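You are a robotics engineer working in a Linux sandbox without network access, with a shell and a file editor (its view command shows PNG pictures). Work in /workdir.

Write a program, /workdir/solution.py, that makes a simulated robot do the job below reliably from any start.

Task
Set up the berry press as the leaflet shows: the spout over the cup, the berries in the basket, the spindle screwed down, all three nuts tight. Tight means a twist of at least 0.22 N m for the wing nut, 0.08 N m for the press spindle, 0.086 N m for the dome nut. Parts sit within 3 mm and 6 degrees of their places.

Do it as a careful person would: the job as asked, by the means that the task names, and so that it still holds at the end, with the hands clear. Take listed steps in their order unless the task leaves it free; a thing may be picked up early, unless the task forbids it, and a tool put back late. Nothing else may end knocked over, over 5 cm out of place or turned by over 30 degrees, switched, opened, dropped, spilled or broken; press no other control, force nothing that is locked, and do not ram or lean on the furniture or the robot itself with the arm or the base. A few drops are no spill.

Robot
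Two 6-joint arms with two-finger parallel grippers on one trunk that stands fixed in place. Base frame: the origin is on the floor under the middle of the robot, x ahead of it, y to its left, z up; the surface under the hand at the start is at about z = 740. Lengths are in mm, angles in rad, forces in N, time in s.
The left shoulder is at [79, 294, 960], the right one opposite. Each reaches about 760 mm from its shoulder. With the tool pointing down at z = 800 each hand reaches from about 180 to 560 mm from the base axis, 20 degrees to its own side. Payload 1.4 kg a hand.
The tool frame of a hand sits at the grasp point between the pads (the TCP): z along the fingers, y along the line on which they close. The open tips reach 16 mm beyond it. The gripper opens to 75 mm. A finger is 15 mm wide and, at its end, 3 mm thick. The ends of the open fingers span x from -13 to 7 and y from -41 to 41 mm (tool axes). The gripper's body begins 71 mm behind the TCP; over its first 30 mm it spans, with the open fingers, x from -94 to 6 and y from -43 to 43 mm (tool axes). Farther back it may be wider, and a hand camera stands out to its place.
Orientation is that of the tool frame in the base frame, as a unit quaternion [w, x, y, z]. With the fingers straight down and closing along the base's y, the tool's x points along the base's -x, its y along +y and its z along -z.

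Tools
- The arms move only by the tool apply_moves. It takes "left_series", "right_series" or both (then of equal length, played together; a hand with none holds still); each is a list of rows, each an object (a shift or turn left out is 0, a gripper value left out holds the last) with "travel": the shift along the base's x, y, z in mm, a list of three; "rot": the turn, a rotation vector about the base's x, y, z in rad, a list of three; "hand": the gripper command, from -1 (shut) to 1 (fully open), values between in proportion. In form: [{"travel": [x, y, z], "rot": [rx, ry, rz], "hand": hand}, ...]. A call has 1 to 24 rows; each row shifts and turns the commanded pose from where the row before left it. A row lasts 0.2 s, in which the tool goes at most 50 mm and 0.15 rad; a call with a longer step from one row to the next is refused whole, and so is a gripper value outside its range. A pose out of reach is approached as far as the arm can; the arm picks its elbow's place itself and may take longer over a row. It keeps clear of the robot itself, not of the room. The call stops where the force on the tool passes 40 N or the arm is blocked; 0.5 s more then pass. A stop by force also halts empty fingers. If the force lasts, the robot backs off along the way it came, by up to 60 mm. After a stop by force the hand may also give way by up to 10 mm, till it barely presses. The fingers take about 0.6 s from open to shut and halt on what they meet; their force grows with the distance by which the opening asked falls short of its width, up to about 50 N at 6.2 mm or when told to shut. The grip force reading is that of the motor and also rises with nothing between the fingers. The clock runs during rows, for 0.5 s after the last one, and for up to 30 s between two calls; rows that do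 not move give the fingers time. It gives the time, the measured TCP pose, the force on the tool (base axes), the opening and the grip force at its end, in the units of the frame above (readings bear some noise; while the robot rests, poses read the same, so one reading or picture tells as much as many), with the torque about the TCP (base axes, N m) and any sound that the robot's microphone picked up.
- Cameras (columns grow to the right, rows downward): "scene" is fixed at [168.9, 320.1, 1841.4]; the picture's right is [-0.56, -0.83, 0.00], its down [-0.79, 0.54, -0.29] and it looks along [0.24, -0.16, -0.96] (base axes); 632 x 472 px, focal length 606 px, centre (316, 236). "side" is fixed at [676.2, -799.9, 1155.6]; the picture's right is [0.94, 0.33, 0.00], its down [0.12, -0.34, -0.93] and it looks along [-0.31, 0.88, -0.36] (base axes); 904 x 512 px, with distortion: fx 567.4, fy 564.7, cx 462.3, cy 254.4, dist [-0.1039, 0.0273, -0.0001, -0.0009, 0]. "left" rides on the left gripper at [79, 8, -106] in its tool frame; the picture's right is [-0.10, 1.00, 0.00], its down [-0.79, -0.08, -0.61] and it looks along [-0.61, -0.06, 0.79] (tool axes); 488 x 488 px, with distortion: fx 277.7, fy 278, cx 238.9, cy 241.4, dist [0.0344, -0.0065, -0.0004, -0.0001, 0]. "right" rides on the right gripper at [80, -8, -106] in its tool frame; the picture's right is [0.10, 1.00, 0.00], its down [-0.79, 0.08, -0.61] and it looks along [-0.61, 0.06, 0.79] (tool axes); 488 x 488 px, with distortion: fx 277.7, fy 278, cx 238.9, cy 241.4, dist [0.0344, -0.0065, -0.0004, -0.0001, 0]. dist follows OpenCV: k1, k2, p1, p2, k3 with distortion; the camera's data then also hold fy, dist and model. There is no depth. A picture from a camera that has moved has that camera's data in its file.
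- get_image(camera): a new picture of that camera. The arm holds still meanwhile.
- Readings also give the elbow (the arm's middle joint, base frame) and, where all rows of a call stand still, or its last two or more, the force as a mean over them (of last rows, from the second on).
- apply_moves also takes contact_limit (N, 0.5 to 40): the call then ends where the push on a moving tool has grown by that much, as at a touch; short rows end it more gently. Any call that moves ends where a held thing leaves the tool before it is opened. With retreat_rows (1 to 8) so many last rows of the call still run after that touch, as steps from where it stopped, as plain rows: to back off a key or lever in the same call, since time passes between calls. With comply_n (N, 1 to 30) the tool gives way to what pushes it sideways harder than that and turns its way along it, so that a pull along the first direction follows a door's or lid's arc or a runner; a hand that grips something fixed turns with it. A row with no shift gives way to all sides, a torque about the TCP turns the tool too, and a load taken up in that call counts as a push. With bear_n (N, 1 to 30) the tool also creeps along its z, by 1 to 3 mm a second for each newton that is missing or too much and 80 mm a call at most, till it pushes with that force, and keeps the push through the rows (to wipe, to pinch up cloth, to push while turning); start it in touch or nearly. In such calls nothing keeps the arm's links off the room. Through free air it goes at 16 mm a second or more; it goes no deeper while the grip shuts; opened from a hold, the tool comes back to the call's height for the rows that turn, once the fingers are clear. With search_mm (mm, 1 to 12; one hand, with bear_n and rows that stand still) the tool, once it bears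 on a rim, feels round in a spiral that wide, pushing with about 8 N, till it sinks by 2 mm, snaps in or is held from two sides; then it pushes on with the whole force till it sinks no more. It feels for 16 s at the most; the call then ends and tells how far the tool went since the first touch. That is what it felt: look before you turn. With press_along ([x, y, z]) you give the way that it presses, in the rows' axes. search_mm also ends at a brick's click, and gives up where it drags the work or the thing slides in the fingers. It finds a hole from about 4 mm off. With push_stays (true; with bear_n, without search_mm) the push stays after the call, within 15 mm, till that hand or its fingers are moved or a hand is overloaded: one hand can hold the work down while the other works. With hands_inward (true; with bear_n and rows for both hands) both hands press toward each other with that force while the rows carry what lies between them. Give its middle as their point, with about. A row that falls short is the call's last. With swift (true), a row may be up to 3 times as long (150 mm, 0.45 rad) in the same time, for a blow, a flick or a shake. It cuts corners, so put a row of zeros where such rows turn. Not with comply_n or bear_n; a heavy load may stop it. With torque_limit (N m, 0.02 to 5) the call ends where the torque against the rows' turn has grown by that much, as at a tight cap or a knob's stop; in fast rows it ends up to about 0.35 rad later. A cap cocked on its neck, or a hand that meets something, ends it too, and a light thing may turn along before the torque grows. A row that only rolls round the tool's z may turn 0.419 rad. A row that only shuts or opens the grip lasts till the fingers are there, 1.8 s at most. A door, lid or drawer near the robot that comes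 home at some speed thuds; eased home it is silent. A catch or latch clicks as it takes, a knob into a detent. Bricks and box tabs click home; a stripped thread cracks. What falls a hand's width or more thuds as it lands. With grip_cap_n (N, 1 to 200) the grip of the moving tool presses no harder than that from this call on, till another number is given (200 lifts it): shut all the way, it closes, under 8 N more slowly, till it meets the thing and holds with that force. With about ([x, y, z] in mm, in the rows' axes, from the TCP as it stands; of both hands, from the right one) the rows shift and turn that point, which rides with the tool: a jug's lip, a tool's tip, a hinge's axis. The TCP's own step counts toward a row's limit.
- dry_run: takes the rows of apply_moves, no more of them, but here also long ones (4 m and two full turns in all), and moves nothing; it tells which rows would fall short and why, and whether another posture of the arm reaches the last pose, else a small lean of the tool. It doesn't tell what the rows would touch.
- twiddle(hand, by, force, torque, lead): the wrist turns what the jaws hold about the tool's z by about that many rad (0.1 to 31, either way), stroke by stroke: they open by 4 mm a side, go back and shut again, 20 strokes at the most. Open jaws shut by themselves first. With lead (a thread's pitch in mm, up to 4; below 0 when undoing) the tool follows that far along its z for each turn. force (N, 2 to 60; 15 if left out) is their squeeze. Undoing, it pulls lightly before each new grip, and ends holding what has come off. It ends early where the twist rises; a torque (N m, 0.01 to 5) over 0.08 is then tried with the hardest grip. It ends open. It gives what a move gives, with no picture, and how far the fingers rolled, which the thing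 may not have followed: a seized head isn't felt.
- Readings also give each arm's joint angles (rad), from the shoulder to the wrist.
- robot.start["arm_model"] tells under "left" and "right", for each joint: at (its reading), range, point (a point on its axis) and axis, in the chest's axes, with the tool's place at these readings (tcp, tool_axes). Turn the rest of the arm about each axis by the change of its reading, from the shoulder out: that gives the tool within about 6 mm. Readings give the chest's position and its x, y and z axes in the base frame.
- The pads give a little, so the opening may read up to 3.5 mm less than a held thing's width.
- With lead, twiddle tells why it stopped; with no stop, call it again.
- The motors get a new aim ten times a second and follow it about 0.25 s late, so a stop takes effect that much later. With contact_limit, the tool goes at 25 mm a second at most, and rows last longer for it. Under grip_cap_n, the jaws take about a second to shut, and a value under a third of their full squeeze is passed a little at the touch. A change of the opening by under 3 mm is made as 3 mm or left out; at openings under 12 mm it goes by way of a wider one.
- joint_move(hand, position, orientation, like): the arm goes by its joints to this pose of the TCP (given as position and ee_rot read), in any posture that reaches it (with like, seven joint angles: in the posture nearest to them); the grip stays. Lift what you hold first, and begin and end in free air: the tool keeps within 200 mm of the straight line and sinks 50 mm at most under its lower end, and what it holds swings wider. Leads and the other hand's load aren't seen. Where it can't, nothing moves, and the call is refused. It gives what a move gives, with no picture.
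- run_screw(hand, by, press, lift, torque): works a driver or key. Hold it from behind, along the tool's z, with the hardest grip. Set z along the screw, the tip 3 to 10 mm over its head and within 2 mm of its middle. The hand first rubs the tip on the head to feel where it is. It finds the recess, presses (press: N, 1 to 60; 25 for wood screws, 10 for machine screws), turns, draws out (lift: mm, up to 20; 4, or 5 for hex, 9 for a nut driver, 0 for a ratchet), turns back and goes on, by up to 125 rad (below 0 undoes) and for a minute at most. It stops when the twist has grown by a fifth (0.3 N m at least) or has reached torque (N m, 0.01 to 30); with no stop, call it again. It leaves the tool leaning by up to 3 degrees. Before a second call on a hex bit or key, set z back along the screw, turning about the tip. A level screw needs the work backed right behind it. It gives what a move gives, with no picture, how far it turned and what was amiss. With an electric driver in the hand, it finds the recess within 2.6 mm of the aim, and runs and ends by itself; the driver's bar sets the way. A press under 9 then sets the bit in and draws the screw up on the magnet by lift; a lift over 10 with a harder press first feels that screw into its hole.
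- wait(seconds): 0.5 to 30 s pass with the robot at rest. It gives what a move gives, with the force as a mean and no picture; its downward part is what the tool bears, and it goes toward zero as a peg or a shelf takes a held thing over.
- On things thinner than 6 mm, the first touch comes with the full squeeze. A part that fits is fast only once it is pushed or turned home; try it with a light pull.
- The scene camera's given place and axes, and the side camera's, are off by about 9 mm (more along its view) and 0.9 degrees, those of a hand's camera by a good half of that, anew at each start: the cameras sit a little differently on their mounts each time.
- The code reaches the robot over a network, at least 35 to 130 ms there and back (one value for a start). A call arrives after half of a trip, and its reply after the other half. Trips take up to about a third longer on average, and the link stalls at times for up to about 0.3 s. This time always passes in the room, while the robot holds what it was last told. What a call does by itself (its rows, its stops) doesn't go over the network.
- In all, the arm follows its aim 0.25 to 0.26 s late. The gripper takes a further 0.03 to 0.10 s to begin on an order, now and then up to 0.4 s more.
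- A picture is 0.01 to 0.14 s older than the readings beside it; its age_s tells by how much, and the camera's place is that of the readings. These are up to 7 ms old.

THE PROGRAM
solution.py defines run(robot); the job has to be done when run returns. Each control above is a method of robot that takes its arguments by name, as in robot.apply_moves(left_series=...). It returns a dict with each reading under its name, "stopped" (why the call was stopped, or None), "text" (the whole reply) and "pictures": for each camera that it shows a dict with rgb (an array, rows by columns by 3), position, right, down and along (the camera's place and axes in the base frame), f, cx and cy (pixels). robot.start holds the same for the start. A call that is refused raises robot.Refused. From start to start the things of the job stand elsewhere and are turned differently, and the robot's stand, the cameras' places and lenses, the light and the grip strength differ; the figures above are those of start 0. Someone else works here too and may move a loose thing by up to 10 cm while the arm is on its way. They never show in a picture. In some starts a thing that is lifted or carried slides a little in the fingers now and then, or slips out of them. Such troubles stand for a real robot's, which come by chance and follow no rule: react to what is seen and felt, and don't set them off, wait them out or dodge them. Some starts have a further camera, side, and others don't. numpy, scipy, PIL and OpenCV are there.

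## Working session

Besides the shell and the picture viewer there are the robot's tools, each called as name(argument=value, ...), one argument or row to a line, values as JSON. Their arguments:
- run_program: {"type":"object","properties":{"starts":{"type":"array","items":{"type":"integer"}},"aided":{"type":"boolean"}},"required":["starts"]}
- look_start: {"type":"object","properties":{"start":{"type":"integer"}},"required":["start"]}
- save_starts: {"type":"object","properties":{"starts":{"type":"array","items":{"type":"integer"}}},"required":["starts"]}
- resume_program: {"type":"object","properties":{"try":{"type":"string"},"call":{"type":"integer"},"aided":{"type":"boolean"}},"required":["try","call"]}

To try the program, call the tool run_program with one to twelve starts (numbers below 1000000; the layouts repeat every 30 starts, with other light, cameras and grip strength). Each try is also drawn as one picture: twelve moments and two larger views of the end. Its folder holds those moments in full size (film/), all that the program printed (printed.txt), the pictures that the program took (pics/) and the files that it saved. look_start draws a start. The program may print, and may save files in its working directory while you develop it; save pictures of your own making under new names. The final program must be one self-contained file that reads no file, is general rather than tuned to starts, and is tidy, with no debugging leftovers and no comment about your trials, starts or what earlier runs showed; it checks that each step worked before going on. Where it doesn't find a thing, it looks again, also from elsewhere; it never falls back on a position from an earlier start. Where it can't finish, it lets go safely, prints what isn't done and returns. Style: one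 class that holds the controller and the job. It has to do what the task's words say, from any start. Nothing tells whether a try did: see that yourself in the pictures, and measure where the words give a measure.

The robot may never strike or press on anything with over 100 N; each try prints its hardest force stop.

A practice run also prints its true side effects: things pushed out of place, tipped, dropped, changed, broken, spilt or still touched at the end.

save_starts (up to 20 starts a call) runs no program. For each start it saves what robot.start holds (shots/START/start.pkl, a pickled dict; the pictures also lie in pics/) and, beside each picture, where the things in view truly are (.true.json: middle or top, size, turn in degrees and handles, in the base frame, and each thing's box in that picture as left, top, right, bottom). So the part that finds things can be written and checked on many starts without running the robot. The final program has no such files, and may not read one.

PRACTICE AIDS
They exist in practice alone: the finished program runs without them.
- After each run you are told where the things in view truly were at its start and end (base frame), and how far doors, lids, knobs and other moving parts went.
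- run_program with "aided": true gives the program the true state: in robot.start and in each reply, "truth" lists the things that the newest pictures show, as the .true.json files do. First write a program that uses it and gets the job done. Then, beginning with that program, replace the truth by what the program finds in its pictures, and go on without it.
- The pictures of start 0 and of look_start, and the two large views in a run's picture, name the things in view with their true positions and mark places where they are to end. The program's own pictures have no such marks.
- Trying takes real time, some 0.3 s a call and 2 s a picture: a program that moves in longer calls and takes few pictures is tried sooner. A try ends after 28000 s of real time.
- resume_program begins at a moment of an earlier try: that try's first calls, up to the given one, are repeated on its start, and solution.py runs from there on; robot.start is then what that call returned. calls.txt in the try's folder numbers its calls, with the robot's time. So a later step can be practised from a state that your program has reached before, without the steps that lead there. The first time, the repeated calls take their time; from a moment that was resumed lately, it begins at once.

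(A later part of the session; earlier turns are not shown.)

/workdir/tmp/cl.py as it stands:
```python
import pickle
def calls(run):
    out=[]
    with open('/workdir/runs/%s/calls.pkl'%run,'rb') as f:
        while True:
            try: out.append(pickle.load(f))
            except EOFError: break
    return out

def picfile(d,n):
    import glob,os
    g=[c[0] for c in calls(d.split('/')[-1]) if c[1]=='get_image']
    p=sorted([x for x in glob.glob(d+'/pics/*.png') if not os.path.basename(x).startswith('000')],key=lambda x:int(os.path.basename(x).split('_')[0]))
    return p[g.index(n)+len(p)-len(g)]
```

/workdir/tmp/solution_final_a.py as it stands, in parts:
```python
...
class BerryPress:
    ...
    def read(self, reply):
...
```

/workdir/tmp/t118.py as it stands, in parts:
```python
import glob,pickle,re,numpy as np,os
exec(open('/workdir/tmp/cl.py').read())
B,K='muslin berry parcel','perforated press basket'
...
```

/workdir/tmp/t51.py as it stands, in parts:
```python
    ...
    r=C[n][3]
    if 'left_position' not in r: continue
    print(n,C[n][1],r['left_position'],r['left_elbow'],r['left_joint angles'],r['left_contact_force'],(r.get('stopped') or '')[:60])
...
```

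resume_program(
  try="052_start129",
  call=109,
  aided=true,
)

```text
start 129: the program ran to its end; ended at 252 s after 3 calls; force stops 0; side effects: none; picture: runs/061_start129/film.png
truly, at the start (base frame, mm): berry press frame middle [485.0, 87.0, 830.0], turned 174.0 degrees; enamel juice cup middle [349.0, 381.0, 757.0], turned -53.0 degrees; spouted juice pan middle [499.0, 321.0, 750.0], turned 27.0 degrees; grooved drain disc middle [315.0, 181.0, 745.0], turned -18.0 degrees; perforated press basket middle [347.0, 484.0, 774.0], turned -12.0 degrees; muslin berry parcel middle [505.0, 504.0, 761.0], turned -88.0 degrees; pressing plate middle [717.0, -59.0, 756.0], turned -99.0 degrees; press yoke middle [588.0, -315.0, 750.0], turned 59.0 degrees; cross handle middle [460.0, -289.0, 745.0], turned -5.0 degrees; wing nut middle [350.0, -60.0, 750.0], turned -79.0 degrees; wing nut middle [354.0, -251.0, 750.0], turned 165.0 degrees; press spindle middle [400.0, -99.0, 751.0], turned 159.0 degrees; dome nut middle [350.0, -169.0, 750.0], turned -107.0 degrees; spindle holder middle [495.0, -110.0, 753.0], turned -90.0 degrees
truly, at the end (base frame, mm): berry press frame middle [485.0, 87.0, 830.0], turned 174.0 degrees; enamel juice cup middle [489.0, 146.0, 769.0], turned -103.0 degrees; spouted juice pan middle [482.0, 70.0, 802.0], turned 176.0 degrees; perforated press basket middle [479.0, 54.0, 830.0], turned -48.0 degrees; muslin berry parcel middle [479.0, 57.0, 827.0], turned -156.0 degrees; pressing plate middle [717.0, -59.0, 756.0], turned -99.0 degrees; press yoke middle [588.0, -315.0, 750.0], turned 59.0 degrees; cross handle middle [460.0, -289.0, 745.0], turned -5.0 degrees; wing nut middle [350.0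, -60.0, 750.0], turned -79.0 degrees; wing nut middle [354.0, -251.0, 750.0], turned 165.0 degrees; press spindle middle [400.0, -99.0, 751.0], turned 159.0 degrees; dome nut middle [350.0, -169.0, 750.0], turned -107.0 degrees; spindle holder middle [495.0, -110.0, 753.0], turned -90.0 degrees; leaflet middle [735.0, 215.0, 873.0], turned -92.0 degrees
held [ 1. -1. 36.] -155.0 1
cap 5 56.3 251.8 None
after [ 0.  3. -3.] -156.0 0
```

resume_program(
  try="052_start129",
  call=109,
  aided=true,
)

```text
start 129: the program ran to its end; ended at 253 s after 5 calls; force stops 0; side effects: none; picture: runs/062_start129/film.png
truly, at the start (base frame, mm): berry press frame middle [485.0, 87.0, 830.0], turned 174.0 degrees; enamel juice cup middle [349.0, 381.0, 757.0], turned -53.0 degrees; spouted juice pan middle [499.0, 321.0, 750.0], turned 27.0 degrees; grooved drain disc middle [315.0, 181.0, 745.0], turned -18.0 degrees; perforated press basket middle [347.0, 484.0, 774.0], turned -12.0 degrees; muslin berry parcel middle [505.0, 504.0, 761.0], turned -88.0 degrees; pressing plate middle [717.0, -59.0, 756.0], turned -99.0 degrees; press yoke middle [588.0, -315.0, 750.0], turned 59.0 degrees; cross handle middle [460.0, -289.0, 745.0], turned -5.0 degrees; wing nut middle [350.0, -60.0, 750.0], turned -79.0 degrees; wing nut middle [354.0, -251.0, 750.0], turned 165.0 degrees; press spindle middle [400.0, -99.0, 751.0], turned 159.0 degrees; dome nut middle [350.0, -169.0, 750.0], turned -107.0 degrees; spindle holder middle [495.0, -110.0, 753.0], turned -90.0 degrees
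truly, at the end (base frame, mm): berry press frame middle [485.0, 87.0, 830.0], turned 174.0 degrees; enamel juice cup middle [489.0, 146.0, 769.0], turned -103.0 degrees; spouted juice pan middle [482.0, 70.0, 802.0], turned 176.0 degrees; perforated press basket middle [479.0, 54.0, 830.0], turned -48.0 degrees; muslin berry parcel middle [478.0, 57.0, 827.0], turned -155.0 degrees; pressing plate middle [717.0, -59.0, 756.0], turned -99.0 degrees; press yoke middle [588.0, -315.0, 750.0], turned 59.0 degrees; cross handle middle [460.0, -289.0, 745.0], turned -5.0 degrees; wing nut middle [350.0, -60.0, 750.0], turned -79.0 degrees; wing nut middle [354.0, -251.0, 750.0], turned 165.0 degrees; press spindle middle [400.0, -99.0, 751.0], turned 159.0 degrees; dome nut middle [350.0, -169.0, 750.0], turned -107.0 degrees; spindle holder middle [495.0, -110.0, 753.0], turned -90.0 degrees; leaflet middle [735.0, 215.0, 873.0], turned -92.0 degrees
held [ 1. -1. 36.] -155.0 1
4.6 45.5 None
eased [-2.  1. 34.] -155.0 1
cap 1.5 56.3 252.7 None
after [-1.  3. -3.] -155.0 0
```

```bash
cd /workdir
cat > solution.py <<'EOF'
import os, pickle, glob, numpy as np
exec(open('/workdir/tmp/cl.py').read())
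K={133:('052',127),129:('052',109),122:('050',152),108:('049',112),128:('052',121),99:('048',112)}
def run(robot):
    st=int(os.getcwd().split('start')[-1]); r,k=K[st]
    n=len(glob.glob('/workdir/runs/06*_start%d'%st)+glob.glob('/workdir/runs/07*_start%d'%st))
    kw={c[0]:c for c in calls('%s_start%d'%(r,st))}[k+1][2]
    def show(tag):
        t={t['name']:t for t in robot.get_image(camera='left')['truth']}
        b,K_=t['muslin berry parcel'],t['perforated press basket']
        print(tag,np.subtract(b['centre'],K_['centre']),b['yaw'],b['tilt'])
    show('held'); gap=robot.start['left_finger_gap']
    for add in [[3.2,6,10],[25],[10]][(n-1)%3]:
        x=robot.apply_moves(left_series=[{'hand':(gap+add)/37.5-1}],grip_cap_n=5)
        print('add',add,x['left_finger_gap'],x['left_position'],x['stopped']); show('after')
EOF
```

```text
(no output)
```

resume_program(
  try="052_start129",
  call=109,
  aided=true,
)

```text
start 129: the program ran to its end; ended at 255 s after 7 calls; force stops 0; side effects: none; picture: runs/063_start129/film.png
truly, at the start (base frame, mm): berry press frame middle [485.0, 87.0, 830.0], turned 174.0 degrees; enamel juice cup middle [349.0, 381.0, 757.0], turned -53.0 degrees; spouted juice pan middle [499.0, 321.0, 750.0], turned 27.0 degrees; grooved drain disc middle [315.0, 181.0, 745.0], turned -18.0 degrees; perforated press basket middle [347.0, 484.0, 774.0], turned -12.0 degrees; muslin berry parcel middle [505.0, 504.0, 761.0], turned -88.0 degrees; pressing plate middle [717.0, -59.0, 756.0], turned -99.0 degrees; press yoke middle [588.0, -315.0, 750.0], turned 59.0 degrees; cross handle middle [460.0, -289.0, 745.0], turned -5.0 degrees; wing nut middle [350.0, -60.0, 750.0], turned -79.0 degrees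; wing nut middle [354.0, -251.0, 750.0], turned 165.0 degrees; press spindle middle [400.0, -99.0, 751.0], turned 159.0 degrees; dome nut middle [350.0, -169.0, 750.0], turned -107.0 degrees; spindle holder middle [495.0, -110.0, 753.0], turned -90.0 degrees
truly, at the end (base frame, mm): berry press frame middle [485.0, 87.0, 830.0], turned 174.0 degrees; enamel juice cup middle [489.0, 146.0, 769.0], turned -103.0 degrees; spouted juice pan middle [482.0, 70.0, 802.0], turned 176.0 degrees; perforated press basket middle [479.0, 54.0, 830.0], turned -48.0 degrees; muslin berry parcel middle [481.0, 56.0, 827.0], turned -157.0 degrees; pressing plate middle [717.0, -59.0, 756.0], turned -99.0 degrees; press yoke middle [588.0, -315.0, 750.0], turned 59.0 degrees; cross handle middle [460.0, -289.0, 745.0], turned -5.0 degrees; wing nut middle [350.0, -60.0, 750.0], turned -79.0 degrees; wing nut middle [354.0, -251.0, 750.0], turned 165.0 degrees; press spindle middle [400.0, -99.0, 751.0], turned 159.0 degrees; dome nut middle [350.0, -169.0, 750.0], turned -107.0 degrees; spindle holder middle [495.0, -110.0, 753.0], turned -90.0 degrees; leaflet middle [735.0, 215.0, 873.0], turned -92.0 degrees
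held [ 1. -1. 36.] -155.0 1
add 3.2 48.3 [477.6, 55.6, 885.1] None
after [ 2.  2. -3.] -157.0 0
add 6 51.4 [477.6, 55.6, 885.1] None
after [ 2.  2. -3.] -157.0 0
add 10 55.3 [477.6, 55.6, 885.1] None
after [ 2.  2. -3.] -157.0 0
```

resume_program(
  try="052_start129",
  call=109,
  aided=true,
)

```text
start 129: the program ran to its end; ended at 252 s after 3 calls; force stops 0; side effects: none; picture: runs/064_start129/film.png
truly, at the start (base frame, mm): berry press frame middle [485.0, 87.0, 830.0], turned 174.0 degrees; enamel juice cup middle [349.0, 381.0, 757.0], turned -53.0 degrees; spouted juice pan middle [499.0, 321.0, 750.0], turned 27.0 degrees; grooved drain disc middle [315.0, 181.0, 745.0], turned -18.0 degrees; perforated press basket middle [347.0, 484.0, 774.0], turned -12.0 degrees; muslin berry parcel middle [505.0, 504.0, 761.0], turned -88.0 degrees; pressing plate middle [717.0, -59.0, 756.0], turned -99.0 degrees; press yoke middle [588.0, -315.0, 750.0], turned 59.0 degrees; cross handle middle [460.0, -289.0, 745.0], turned -5.0 degrees; wing nut middle [350.0, -60.0, 750.0], turned -79.0 degrees; wing nut middle [354.0, -251.0, 750.0], turned 165.0 degrees; press spindle middle [400.0, -99.0, 751.0], turned 159.0 degrees; dome nut middle [350.0, -169.0, 750.0], turned -107.0 degrees; spindle holder middle [495.0, -110.0, 753.0], turned -90.0 degrees
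truly, at the end (base frame, mm): berry press frame middle [485.0, 87.0, 830.0], turned 174.0 degrees; enamel juice cup middle [489.0, 146.0, 769.0], turned -103.0 degrees; spouted juice pan middle [482.0, 70.0, 802.0], turned 176.0 degrees; perforated press basket middle [479.0, 54.0, 830.0], turned -48.0 degrees; muslin berry parcel middle [481.0, 56.0, 827.0], turned -157.0 degrees; pressing plate middle [717.0, -59.0, 756.0], turned -99.0 degrees; press yoke middle [588.0, -315.0, 750.0], turned 59.0 degrees; cross handle middle [460.0, -289.0, 745.0], turned -5.0 degrees; wing nut middle [350.0, -60.0, 750.0], turned -79.0 degrees; wing nut middle [354.0, -251.0, 750.0], turned 165.0 degrees; press spindle middle [400.0, -99.0, 751.0], turned 159.0 degrees; dome nut middle [350.0, -169.0, 750.0], turned -107.0 degrees; spindle holder middle [495.0, -110.0, 753.0], turned -90.0 degrees; leaflet middle [735.0, 215.0, 873.0], turned -92.0 degrees
held [ 1. -1. 36.] -155.0 1
add 25 70.3 [477.6, 55.6, 885.1] None
after [ 2.  2. -3.] -157.0 0
```

resume_program(
  try="052_start129",
  call=109,
  aided=true,
)

```text
start 129: the program ran to its end; ended at 253 s after 3 calls; force stops 0; side effects: none; picture: runs/065_start129/film.png
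truly, at the start (base frame, mm): berry press frame middle [485.0, 87.0, 830.0], turned 174.0 degrees; enamel juice cup middle [349.0, 381.0, 757.0], turned -53.0 degrees; spouted juice pan middle [499.0, 321.0, 750.0], turned 27.0 degrees; grooved drain disc middle [315.0, 181.0, 745.0], turned -18.0 degrees; perforated press basket middle [347.0, 484.0, 774.0], turned -12.0 degrees; muslin berry parcel middle [505.0, 504.0, 761.0], turned -88.0 degrees; pressing plate middle [717.0, -59.0, 756.0], turned -99.0 degrees; press yoke middle [588.0, -315.0, 750.0], turned 59.0 degrees; cross handle middle [460.0, -289.0, 745.0], turned -5.0 degrees; wing nut middle [350.0, -60.0, 750.0], turned -79.0 degrees; wing nut middle [354.0, -251.0, 750.0], turned 165.0 degrees; press spindle middle [400.0, -99.0, 751.0], turned 159.0 degrees; dome nut middle [350.0, -169.0, 750.0], turned -107.0 degrees; spindle holder middle [495.0, -110.0, 753.0], turned -90.0 degrees
truly, at the end (base frame, mm): berry press frame middle [485.0, 87.0, 830.0], turned 174.0 degrees; enamel juice cup middle [489.0, 146.0, 769.0], turned -103.0 degrees; spouted juice pan middle [482.0, 70.0, 802.0], turned 176.0 degrees; perforated press basket middle [479.0, 54.0, 830.0], turned -48.0 degrees; muslin berry parcel middle [481.0, 55.0, 827.0], turned -156.0 degrees; pressing plate middle [717.0, -59.0, 756.0], turned -99.0 degrees; press yoke middle [588.0, -315.0, 750.0], turned 59.0 degrees; cross handle middle [460.0, -289.0, 745.0], turned -5.0 degrees; wing nut middle [350.0, -60.0, 750.0], turned -79.0 degrees; wing nut middle [354.0, -251.0, 750.0], turned 165.0 degrees; press spindle middle [400.0, -99.0, 751.0], turned 159.0 degrees; dome nut middle [350.0, -169.0, 750.0], turned -107.0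 degrees; spindle holder middle [495.0, -110.0, 753.0], turned -90.0 degrees; leaflet middle [735.0, 215.0, 873.0], turned -92.0 degrees
held [ 1. -1. 36.] -155.0 1
add 10 55.3 [477.6, 55.7, 885.1] None
after [ 2.  1. -3.] -156.0 0
```

```bash
cd /workdir && cp tmp/solution_final_a.py solution.py && python3 dev/pics.py 052_start133:o117 052_start133:o124 052_start133:o127 size=480 cols=3 crop=0.25,0.3,0.75,0.8; grep -n "def fit\b\|def fit(" -A32 src/p3_vision.py | head -60
```

```text
89:    def fit(self, solids, T, mean, covariance, others=(), spreads=(3, 2, 1.5, 1.2, 1, 1)):
90-        """Refines the pose T, given the covariance of its offset from mean.
91-
92-        Returns the pose, the covariance that is left, and the share of the visible edges that was
93-        found. Edges may all seem a little too far out or in, which is allowed for as a seventh unknown.
94-        """
95-        prior = np.zeros((7, 7))
96-        prior[:6, :6], prior[6, 6] = inv(covariance), 1 / 0.15 ** 2
97-        for spread in spreads:
98-            points, pixels, normals, weights = self.samples(solids, T, others)
99-            if len(points) < 12:
100-                return T, covariance, 0.0
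101-            distance, clear = self.nearest_edges(pixels, normals, spread)
102-            G = np.stack([((self.project(points + 0.01 * e) - pixels) * normals).sum(1) * 100 for e in np.eye(3)], 1)
103-            outward = pixels - pixels.mean(0)
104-            swell = (outward * normals).sum(1) / norm(outward, axis=1).mean()
105-            J = np.column_stack([G, np.cross(points - T[:3, 3], G), swell])
106-            x, x0 = np.zeros(7), np.append(offset(T, mean), 0)
107-            for _ in range(5):
108-                trust = weights * clear / (1 + (2 * (distance - J @ x) / spread) ** 2) ** 1.5 / spread ** 2
109-                left = inv(J.T * trust @ J + prior)
110-                x = left @ (J.T * trust @ distance - prior @ x0)
111-            T = nudged(T, x[:6])
112-        found = weights * clear * np.exp(-0.5 * ((distance - J @ x) / 0.8) ** 2)
113-        return T, left[:6, :6], found.sum() / weights.sum()
114-
115-    def hunt(self, solids, T, mean, covariance, others):
116-        """Like fit, for a large thing whose pose is doubtful: the best fit from many leans and turns round T."""
117-        leans = np.arange(-5, 5.1, 2.5) * DEG
118-        poses = [nudged(T, np.array([0, 0, 0, *turn])) for turn in product(leans, leans, leans[::2])]
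119-        found = self.coarser(2.2).search(solids, poses, disc_of_shifts(30, 3, (-16, 0, 16)), others)
120-        fits = [self.fit(solids, start, mean, covariance, others, (5, 4, 3, 2, 1.5, 1, 1)) for _, start in found[:6]]
121-        return max(fits, key=lambda fit: fit[2], default=(T, covariance, 0.0))
```

View /workdir/tmp/a.jpg

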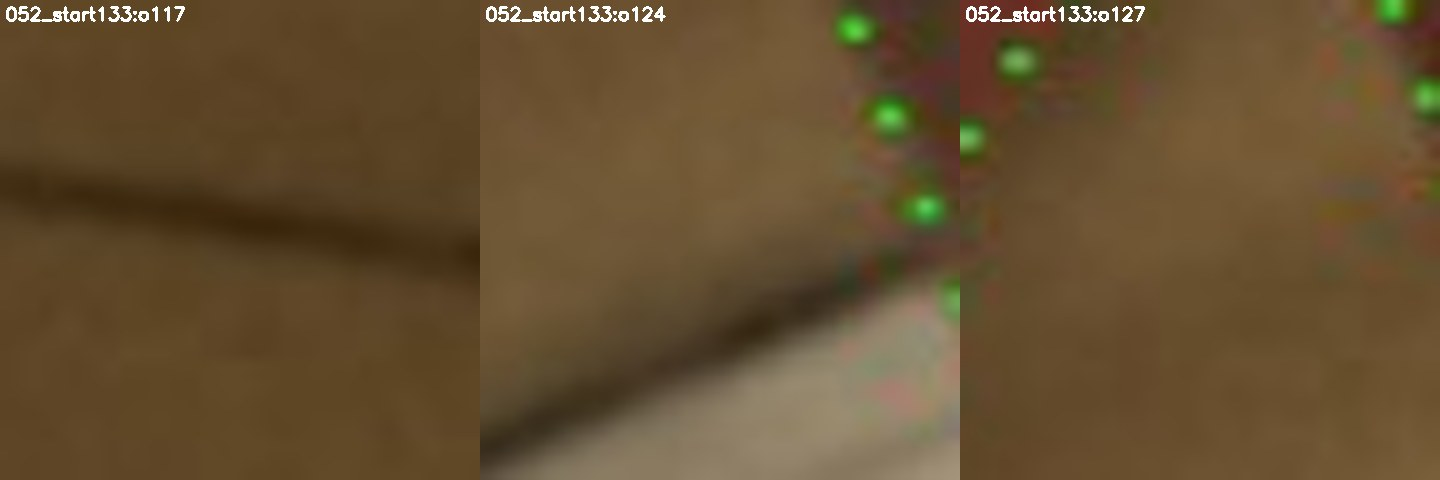

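```bash
cd /workdir && cmp solution.py tmp/solution_final_a.py && echo same && wc -l solution.py src/* && ls dev | head -80
```

```text
same
  2412 solution.py
   244 src/p1_geometry.py
   242 src/p2_models.py
   315 src/p3_vision.py
   159 src/p4_arm.py
   316 src/p5_control.py
   263 src/p6_plan.py
   331 src/p7_handle.py
   129 src/p8_screw.py
   136 src/p9_drag.py
   196 src/pa_survey.py
   127 src/pb_job.py
  4870 total
__pycache__
build.py
cal_finger.py
cal_frame.py
cal_parts.py
calls.py
core.py
ends.py
ex.py
geo.py
hooks.py
log.py
mount.py
ovs.py
pecks.py
pics.py
recs.py
replay.py
sheet.py
t_a.py
t_b.py
t_drag.py
t_drag2.py
t_dry.py
t_env.py
t_f.py
t_s.py
t_sysid.py
t_u.py
t_v.py
t_x.py
tune.py
vis.py
```

```bash
cd /workdir && cat src/p2_models.py
```

```text
# ---------------------------------------------------------------- the parts and the fingers
# Each part has its origin at the middle of its underside. The frame's origin lies under the
# press axis, with the posts along x and the cup toward -y.

POST_X, POST_TOP, SHOULDER, PLATTER, RING_Y = 80.0, 180.6, 152.7, 52.3, -92.8
BASE_PLATE = [(-104.5, 59.7), (-104.5, -60), (-40, -127.5), (40, -127.5), (104.5, -60), (104.5, 59.7)]


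def yoke_solids(z):
    return [prism(box(-93.7, 93.7, -11.9, 11.9), z, z + 15.5, (0.7, 1, 0.5), step=2.5, trim=1),
            Lathe([(11.9, 15.5, 0.6), (11.9, 20.2, 1), (7.4, 20.2, 1), (7.4, 15.5, 0)], pose(p=z * UP), step=1.5),
            *[Lathe([(4.7, 15.6, 1.5)], pose(p=(x, 0, z))) for x in (-POST_X, POST_X)]]


SOLIDS = {
    "frame": [
        prism(BASE_PLATE, 3.5, 12, (0.3, 1, 0), step=4, trim=12),
        Lathe([(22.6, 15.5, 0.5), (22.6, 12, 0.3)], pose(p=(0, RING_Y, 0)), 0, 3),
        Lathe([(25, 12, 0), (25, 45.4, 0), (56.7, 45.4, 0.5), (56.7, PLATTER, 1), (0, PLATTER, 0)], outline=0),
        *[Lathe([(11, 12, 0), (11, 20.6, 0.5), (6.9, 25.4, 0.3), (6.9, SHOULDER, 1), (3.9, SHOULDER, 0.3),
                 (3.9, POST_TOP, 1), (0, POST_TOP, 0)], pose(p=(x, 0, 0)), step=2.5) for x in (-POST_X, POST_X)]],
    "cup": [Lathe([(0, 0, 0), (20.45, 0, 0.5), (24, 31.6, 0.5), (24.3, 33.1, -1), (23.9, 34.15, -1), (22.8, 34.6, -1),
                   (21.75, 34.15, -1), (21.3, 33.1, -1), (21.3, 31.6, 0), (17.2, 3, 0.3), (0, 3, 0)])],
    "pan": [
        Lathe([(0, 0, 0), (49.3, 0, 0.5), (50, 20, 1), (46.9, 20, 1), (46.9, 4.2, 0.5), (3.7, 4.2, 0.5),
               (3.7, 11, 1), (0, 11, 0)], step=2.5),
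        prism(box(-9, 9, -82, -50), 1.3, 3.8, (0.5, 0.3, 0)),
        *[prism(box(x, x + 3, -82, -50), 3.8, 13, (0, 1, 0.5)) for x in (-9, 6)]],
    "disc": [Lathe([(5.3, 0, 0.3), (26.5, 0, 0.6), (26.5, 9.2, 1), (5.3, 9.2, 1.5), (5.3, 0, 0)])],
    "basket": [Lathe([(27.1, 0, 0.3), (30, 0, 0.6), (30, 67, 1), (27.1, 67, 1), (27.1, 0, 0)])],
    "berries": [Lathe([(0, 0, 0), (19.3, 0, -1), (23, 4.1, -1), (24.1, 12.4, -1), (24.4, 25.6, -1), (22.3, 36.3, -1),
                       (13.7, 41, -1), (0, 41.5, 0)])],
    "plate": [Lathe([(0, 0, 0), (26.5, 0, 0.5), (26.5, 9, 1), (10, 9.9, 0.6), (10, 32, 1), (0, 32, 0)])],
    "yoke": yoke_solids(0),
    "wing": [
        Lathe([(0, 0, 0), (9, 0, 0.7), (9.2, 10.3, 1), (4.4, 10.3, 1), (4.4, 2, 0), (0, 2, 0)], step=1.5),
        *[prism([(8 * s, 2.4), (18.2 * s, 7.6), (20.6 * s, 18.8), (13.5 * s, 21.3), (8.3 * s, 11)], -2, 2,
                (1, 1, 1), pose(rot_x(PI / 2)), 1.5) for s in (-1, 1)]],
    "spindle": [Lathe([(0, 0, 0), (5.3, 0, 1), (6.8, 1.5, 0), (6.8, 44.2, 0.3), (13.1, 44.2, 1), (13.1, 56.1, 1),
                       (3.8, 56.1, 0.3), (3.8, 74, 1), (0, 74, 0)], step=1.5)],
    "handle": [
        Lathe([(4.4, 0, 0.5), (13.9, 0, 1), (13.9, 10, 0.6), (4.4, 10, 1), (4.4, 0, 0)], step=1.5),
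        *[Lathe([(3.8, 13, 0), (3.85, 27.1, 0), (5.1, 30.1, 0), (5.1, 36.6, 0), (2.7, 38.5, 0.7), (0, 39, 0)],
                pose(rot_z(k * PI / 2) @ rot_y(PI / 2), (0, 0, 5.2)), step=1.5) for k in range(4)]],
    "dome": [Lathe([(0, 0, 0), (9.5, 0, 1), (9.5, 7.9, 0.5), (9.05, 8.9, 0), (9.05, 12, 0.3), (6.9, 16, 0.3),
                    (4.6, 19.1, 0.3), (0, 19.1, 0)], step=1.2)],
    "leaflet": [prism([(-96, 0), (97, 0), (60, 265), (50, 265)], -210, 210, (1, 1, 1), pose(rot_z(PI / 2) @ rot_x(PI / 2)), 12)],
    "holder": [Lathe([(0, 0, 0), (28, 0, 0.6), (28, 25.8, 1), (7.8, 25.8, 1), (7.8, 4, 0.2), (0, 4, 0)])],
}

# How much brighter, redder and bluer than the table each kind of thing is on the whole, as logarithms.
STEEL, BRASS = (0, -0.12, 0.22), (-0.43, 0.135, -0.4)
TINTS = {"frame": (-0.66, 0.52, 0.16), "cup": (-0.1, -0.12, 0.25), "pan": STEEL, "disc": (-0.14, 0.07, -0.11),
         "basket": (-0.17, -0.03, 0.08), "berries": (-0.52, 0.43, 0.38), "plate": STEEL, "yoke": (-0.79, 0.56, 0.05),
         "wing": BRASS, "spindle": (-0.12, -0.06, 0.14), "handle": (-0.77, -0.04, 0.14), "dome": BRASS,
         "leaflet": (0.22, -0.04, 0.24), "holder": (-0.9, 0.25, 0.08)}

# The share of a kind's edges that has to show for a match to be more likely right than wrong.
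SHARES = {"frame": 0.25, "cup": 0.32, "pan": 0.3, "disc": 0.35, "basket": 0.36, "berries": 0.33, "plate": 0.37, "yoke": 0.27,
          "wing": 0.3, "spindle": 0.29, "handle": 0.28, "dome": 0.38, "leaflet": 0.17, "holder": 0.28}

# The order in which the kinds are sought in a picture: the plainest first, and together those that may be mixed up.
ROUNDS = [["frame"], ["leaflet"], ["yoke", "holder", "handle", "berries", "pan"], ["cup", "plate", "disc", "wing", "dome"],
          ["basket", "spindle"]]

# Sections of a finger in the tool frame: z and thickness at its front, x, y and z of its back edge.
FINGER = [(15, 2.95, 5.1, 0.06, 15), (8, 4.27, -3.5, 0.04, 14.42), (-2, 6.0, -10.56, 0.15, 7.37),
          (-12, 7.85, -16.35, 0.19, 1.09), (-28, 14.51, -24.57, 0.78, -7.79),
          (-44, 21.21, -32.81, 1.35, -16.75), (-56, 26.01, -40.34, 1.82, -25.32)]
ROBOT = Hull(STAND * list(product((-1, 1), repeat=3)))
RAIL = Hull([(x, y, z) for x in (-94, 9) for y in (-110, 110) for z in (-100, -55)])


def finger_solids(gap, pad=0.0):
    """Both fingers at this opening; with pad, widened by that much to mask what lies near them."""
    solids = []
    for s in (-1, 1):
        cuts = [np.array([(7.09, s * (gap / 2 + thick + pad), z + pad), (xb, s * (gap / 2 + yb - pad), zb + pad),
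                          (7.09, s * (gap / 2 + 0.39 - 0.06 * z - pad), z + pad)]) for z, thick, xb, yb, zb in FINGER]
        if pad:
            cuts.append(cuts[-1] + [(0, 0, -2), (-30, 0, -32), (0, 0, -2)])
            solids += [Hull(np.vstack(cuts[:4])), Hull(np.vstack(cuts[3:]))]
            continue
        for a, b in zip(cuts, cuts[1:]):
            lines = [line(p, q, w, 1.5) for p, q, w in zip(a, b, (1, 1, 0.3))]
            solids.append(Hull(np.vstack([a, b]), lines + [line(a[0], a[2], 3, 1.5)] * (a is cuts[0])))
    return solids


def pinch(point, heading, tilt, depth):
    """The tool's pose that has the middle of the pads at point, and the tips depth below it."""
    R = aim(0, tilt)
    ahead, _, height = R @ np.transpose([(7.1, 0, -20), (7.1, 0, 15.3), (-3.5, 0, 14.4), (-11, 0, 7), (-11, 0, -20)])
    tip = height.argmin()
    level = height[tip] + depth
    middle = np.mean([np.interp(level, height[tip::way], ahead[tip::way]) for way in (1, -1)])
    return pose(rot_z(heading), point) @ pose(R, (-middle, 0, -level))


class Grip:
    """A way to pinch a part as it lies on the table.

    The pads go to one of the points, at one of the headings and tilts (in degrees), and the tips reach
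    depth below it; grounded tips then rest on something. The hand comes in open by width + spare.
    """

    def __init__(self, points, headings, depth, width, spare=22, squeeze=200, grounded=True, risk=0,
                 tilts=(-25, -12, 0, 15, 25, 35, 42, 48, 52)):
        self.width, self.spare, self.squeeze, self.grounded, self.risk = width, spare, squeeze, grounded, risk
        self.height, self.open = points[0][2], min(width + spare, 75)
        self.pinches = np.array([pinch(point, np.arctan2(point[1], point[0]) * (width == 3) + heading * DEG, tilt * DEG, depth)
                                 for point in points for heading in headings for tilt in tilts])
        self.grasps = self.strains = None

    def fits(self, gap):
        """Whether the fingers, shut to this opening, have the part between them."""
        return max(self.width - 5, 0.8) < gap < self.width + 4


FAR = dict(grounded=False, tilts=(-30, -10, 25, 40, 48, 53, 57, 59, 61))
RIM = [48.5 * rot_z(a * DEG)[:, 0] + 14 * UP for a in range(-45, 226, 15)]
COLLAR = 12.5

# For each part: how many turns leave it alike, its weight, the grip that sets it in its place,
# and shallow or askew grips that only serve to bring it nearer.
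HANDLING = {
    "cup": (24, 0.5, Grip([(0, 0, 22)], [0], 13, 44, 20, 25, False)),
    "pan": (1, 2.1, Grip(RIM, [-90, 90], 7.5, 3, grounded=False)),
    "disc": (24, 0.2, Grip([(0, 0, 5.5)], [0], 5.5, 53, 20)),
    "basket": (24, 1.5, Grip([(0, 0, 50)], [0], 13, 60, 15, grounded=False)),
    "berries": (24, 0.4, Grip([(0, 0, 29)], [0], 6, 47, 24, 5, False)),
    "plate": (24, 0.7, Grip([(0, 0, 21)], [0], 11.5, 20, 18), Grip([(0, 0, 27)], [0], 7, 20, **FAR)),
    "yoke": (2, 4.6, Grip([(x, 0, 9) for x in (0, -30, 30, -60, 60, -84, 84)], [0], 9, 24),
             Grip([(0, 0, 18.5)], range(45, 136, 9), 3, 24, 14, tilts=FAR["tilts"])),
    "wing": (2, 0.2, Grip([(0, 0, 5.5)], [0], 5.5, 18.4), Grip([(0, 0, 5.5)], [-36, -18, 18, 36], 5.5, 18.4, 26),
             *[Grip([(-16.5 - x, 0, 16)], range(-30, 31, 10), 4, 4, risk=0.6 * x, **FAR) for x in (0, 3, 5.5)]),
    "spindle": (24, 1.0, Grip([(COLLAR, 0, 12)], [0, 180], 12, 26, tilts=(-36, -25, -12, 0, 15, 30, 42, 48, 52)),
                Grip([(COLLAR, 0, 12)], [-22, 22, 158, 202], 12, 26, 28),
                Grip([(COLLAR - 1.3, 0, 23)], [*range(-120, -59, 10), *range(60, 121, 10)], 3, 12, **FAR)),
    "handle": (4, 0.5, Grip([(0, 0, 5.5)], [45], 5.5, 27.8, 18)),
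    "dome": (24, 0.2, Grip([(0, 0, 6)], [0], 6, 19)),
}

# The parts that may tip over when they fall: the tilt in degrees at which they then lie, top toward -x,
# the grip that stands them up again, and grips that only serve to turn them or bring them nearer.
STEEP = dict(tilts=(-34, -20, 0, 20, 35, 44, 49, 53))
FALLEN = {
    "cup": (85, Grip([(-2, 0, 22)], [0, 180], 12, 45, 20, 25, False, **STEEP)),
    "basket": (90, Grip([(-10, 0, 30)], [0, 180], 12, 60, 15, grounded=False, **STEEP),
               Grip([(-29, y, 31) for y in (-28.5, 28.5)], range(-36, 37, 12), 6, 2.9, 26, **FAR),
               Grip([(0, 0, 57)], [-90, 90], 8, 67, 8, **FAR)),
    "yoke": (90, Grip([(-17, 0, 12)], [0], 12, 24, 14, tilts=(49, 53)), Grip([(2.4, y, 14) for y in (-30, 30)], [-90, 90], 14, 15.5)),
    "wing": (125, Grip([(-5, 0, 4)], [0, 180], 4, 41, **STEEP)),
    "dome": (93, Grip([(0, 0, 9.5)], [0, 180], 9.5, 19, **STEEP)),
}

# The leaflet's steps: the part that each one sits on and its place from there, the heights above
# that place at which it enters and at which it is let go, and how far it may lie aside.
Step = namedtuple("Step", "on place entry release play")
STEPS = {
    "cup": Step(None, (0, RING_Y, 12), 3.5, 0, 1.5),
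    "pan": Step(None, (0, 0, PLATTER), 6.3, 0, 1.5),
    "disc": Step("pan", (0, 0, 4), 6.8, 0, 1.5),
    "basket": Step("disc", (0, 0, 0), 9.2, 0, 1.5),
    "berries": Step("basket", (0, 0, 9.2), 58, 40, 5),
    "plate": Step("basket", (0, 0, 50.5), 16.5, 0, 1.5),
    "yoke": Step(None, (0, 0, SHOULDER), POST_TOP - SHOULDER, 0, 1.5),
    "wing 1": Step(None, (-POST_X, 0, SHOULDER + 15.5), 12.4, 7.8, 1.5),
    "wing 2": Step(None, (POST_X, 0, SHOULDER + 15.5), 12.4, 7.8, 1.5),
    "spindle": Step(None, (0, 0, SHOULDER - 12), 32.2, 24.3, 1.5),
    "handle": Step("spindle", (0, 0, 56.1), 17.9, 0, 1.5),
    "dome": Step("spindle", (0, 0, 66.9), 7.1, 7.1, 1.5),
}

# The parts that sit loosely one in another round the press axis.
STACK = ("pan", "disc", "basket", "plate")

# A thread's pitch, the twist that makes it tight, the height on the part at which the fingers
# turn it, and the opening at which they go round it.
Thread = namedtuple("Thread", "pitch tight grip open")
THREADS = {"wing": Thread(1.25, 0.22, 7, 50), "spindle": Thread(6.0, 0.08, 48, 40), "dome": Thread(1.25, 0.086, 6, 33)}

# The spindle lies on its side from the start.
SPINDLE_REST = pose(rot_y(81.6 * DEG), (-37, 0, 6.5))


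class Part:
    """A thing on the table. It lies at spot (x, y, yaw), sits at seat in the frame, or is in a hand."""

    def __init__(self, name, slot):
        self.name, self.kind, self.slot = name, name.split()[0], slot
        self.solids, self.tint = SOLIDS[self.kind], np.array(TINTS[self.kind])
        self.step, self.enough = STEPS.get(name), {"frame": 0.42, "cup": 0.42, "berries": 0.27, "spindle": 0.25}.get(name, 0.33)
        self.spot = self.seat = self.origin = None
        self.trust, self.caught, self.fell = 0.0, False, False
        self.points = np.vstack([solid.edges(eye)[:, :3] for solid in self.solids for eye in 900 * np.eye(3)])
        self.cloud = self.points[::len(self.points) // 90 + 1]
        self.size, self.centre = norm(self.points, axis=1).max(), self.points.mean(0)
        self.lie(0)

    def tipped(self, tilt):
        """The pose in which the part touches the table at this tilt, with its middle over the origin."""
        R = rot_z(-PI / 2) @ rot_x(tilt * DEG)
        return pose(R, (*-R[:2, 2] * self.points[:, 2].max() / 2, -(self.points @ R[2]).min()))

    def lie(self, tilt):
        """Sets the tilt at which the part lies on the table, and the grips that go with that. Returns the part."""
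        self.turns, self.weight, *self.grips = HANDLING.get(self.kind, (24 if self.kind == "holder" else 1, 0))
        self.tilt, self.rest, self.yaws = tilt, pose(), self.turns
        self.alike = np.array([pose(rot_z(2 * PI * k / self.turns)) for k in range(1 if tilt else self.turns)])
        if tilt:
            self.rest, self.yaws, self.grips = self.tipped(tilt), 2 if self.kind == "basket" else 1, FALLEN[self.kind][1:]
        elif self.kind == "spindle":
            self.rest, self.yaws = SPINDLE_REST, 1
        self.grip = self.grips[0] if self.grips else None
        self.top = apply(self.rest, self.points)[:, 2].max()
        self.radius = norm(apply(self.rest, self.points)[:, :2], axis=1).max()
        for grip in self.grips:
            grip.grasps = self.alike[:None if grip is self.grip else self.yaws] @ (inv(self.rest) @ grip.pinches)[:, None]
            grip.strains = (self.weight * np.cross(grip.pinches[:, :3, 3], grip.pinches[:, :3, 1])[:, 2] / 170) ** 2 + grip.risk
        return self

    def guises(self):
        """Copies of the part in each way in which it may lie after a fall."""
        return [copy(self).lie(tilt) for tilt in (0, *FALLEN.get(self.kind, ())[:1])]

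    def footprint(self, T):
        """Evenly spaced points round the outline that the part has from above at the pose T."""
        corners = cv2.convexHull(apply(T, self.points)[:, :2].astype(np.float32))[:, 0] @ (1, 1j)
        corners = np.append(corners, corners[0])
        marks = np.append(0, np.cumsum(np.abs(np.diff(corners))))
        return planar(np.interp(np.linspace(0, marks[-1], int(marks[-1] / 25) + 9)[1:], marks, corners))

    def spot_at(self, T):
        """The spot of the part at the pose T, turned as little from its known spot as its symmetry allows."""
        T, known = T @ inv(self.rest), 0 if self.spot is None else self.spot[2]
        return np.array([*T[:2, 3], known + wrap(yaw_of(T) - known, 2 * PI / self.yaws) * (self.yaws < 24)])

    def lift(self, grip):
        """How far above its hold the hand hovers on the table."""
        return max(45.0, self.top - grip.height + 35)
```

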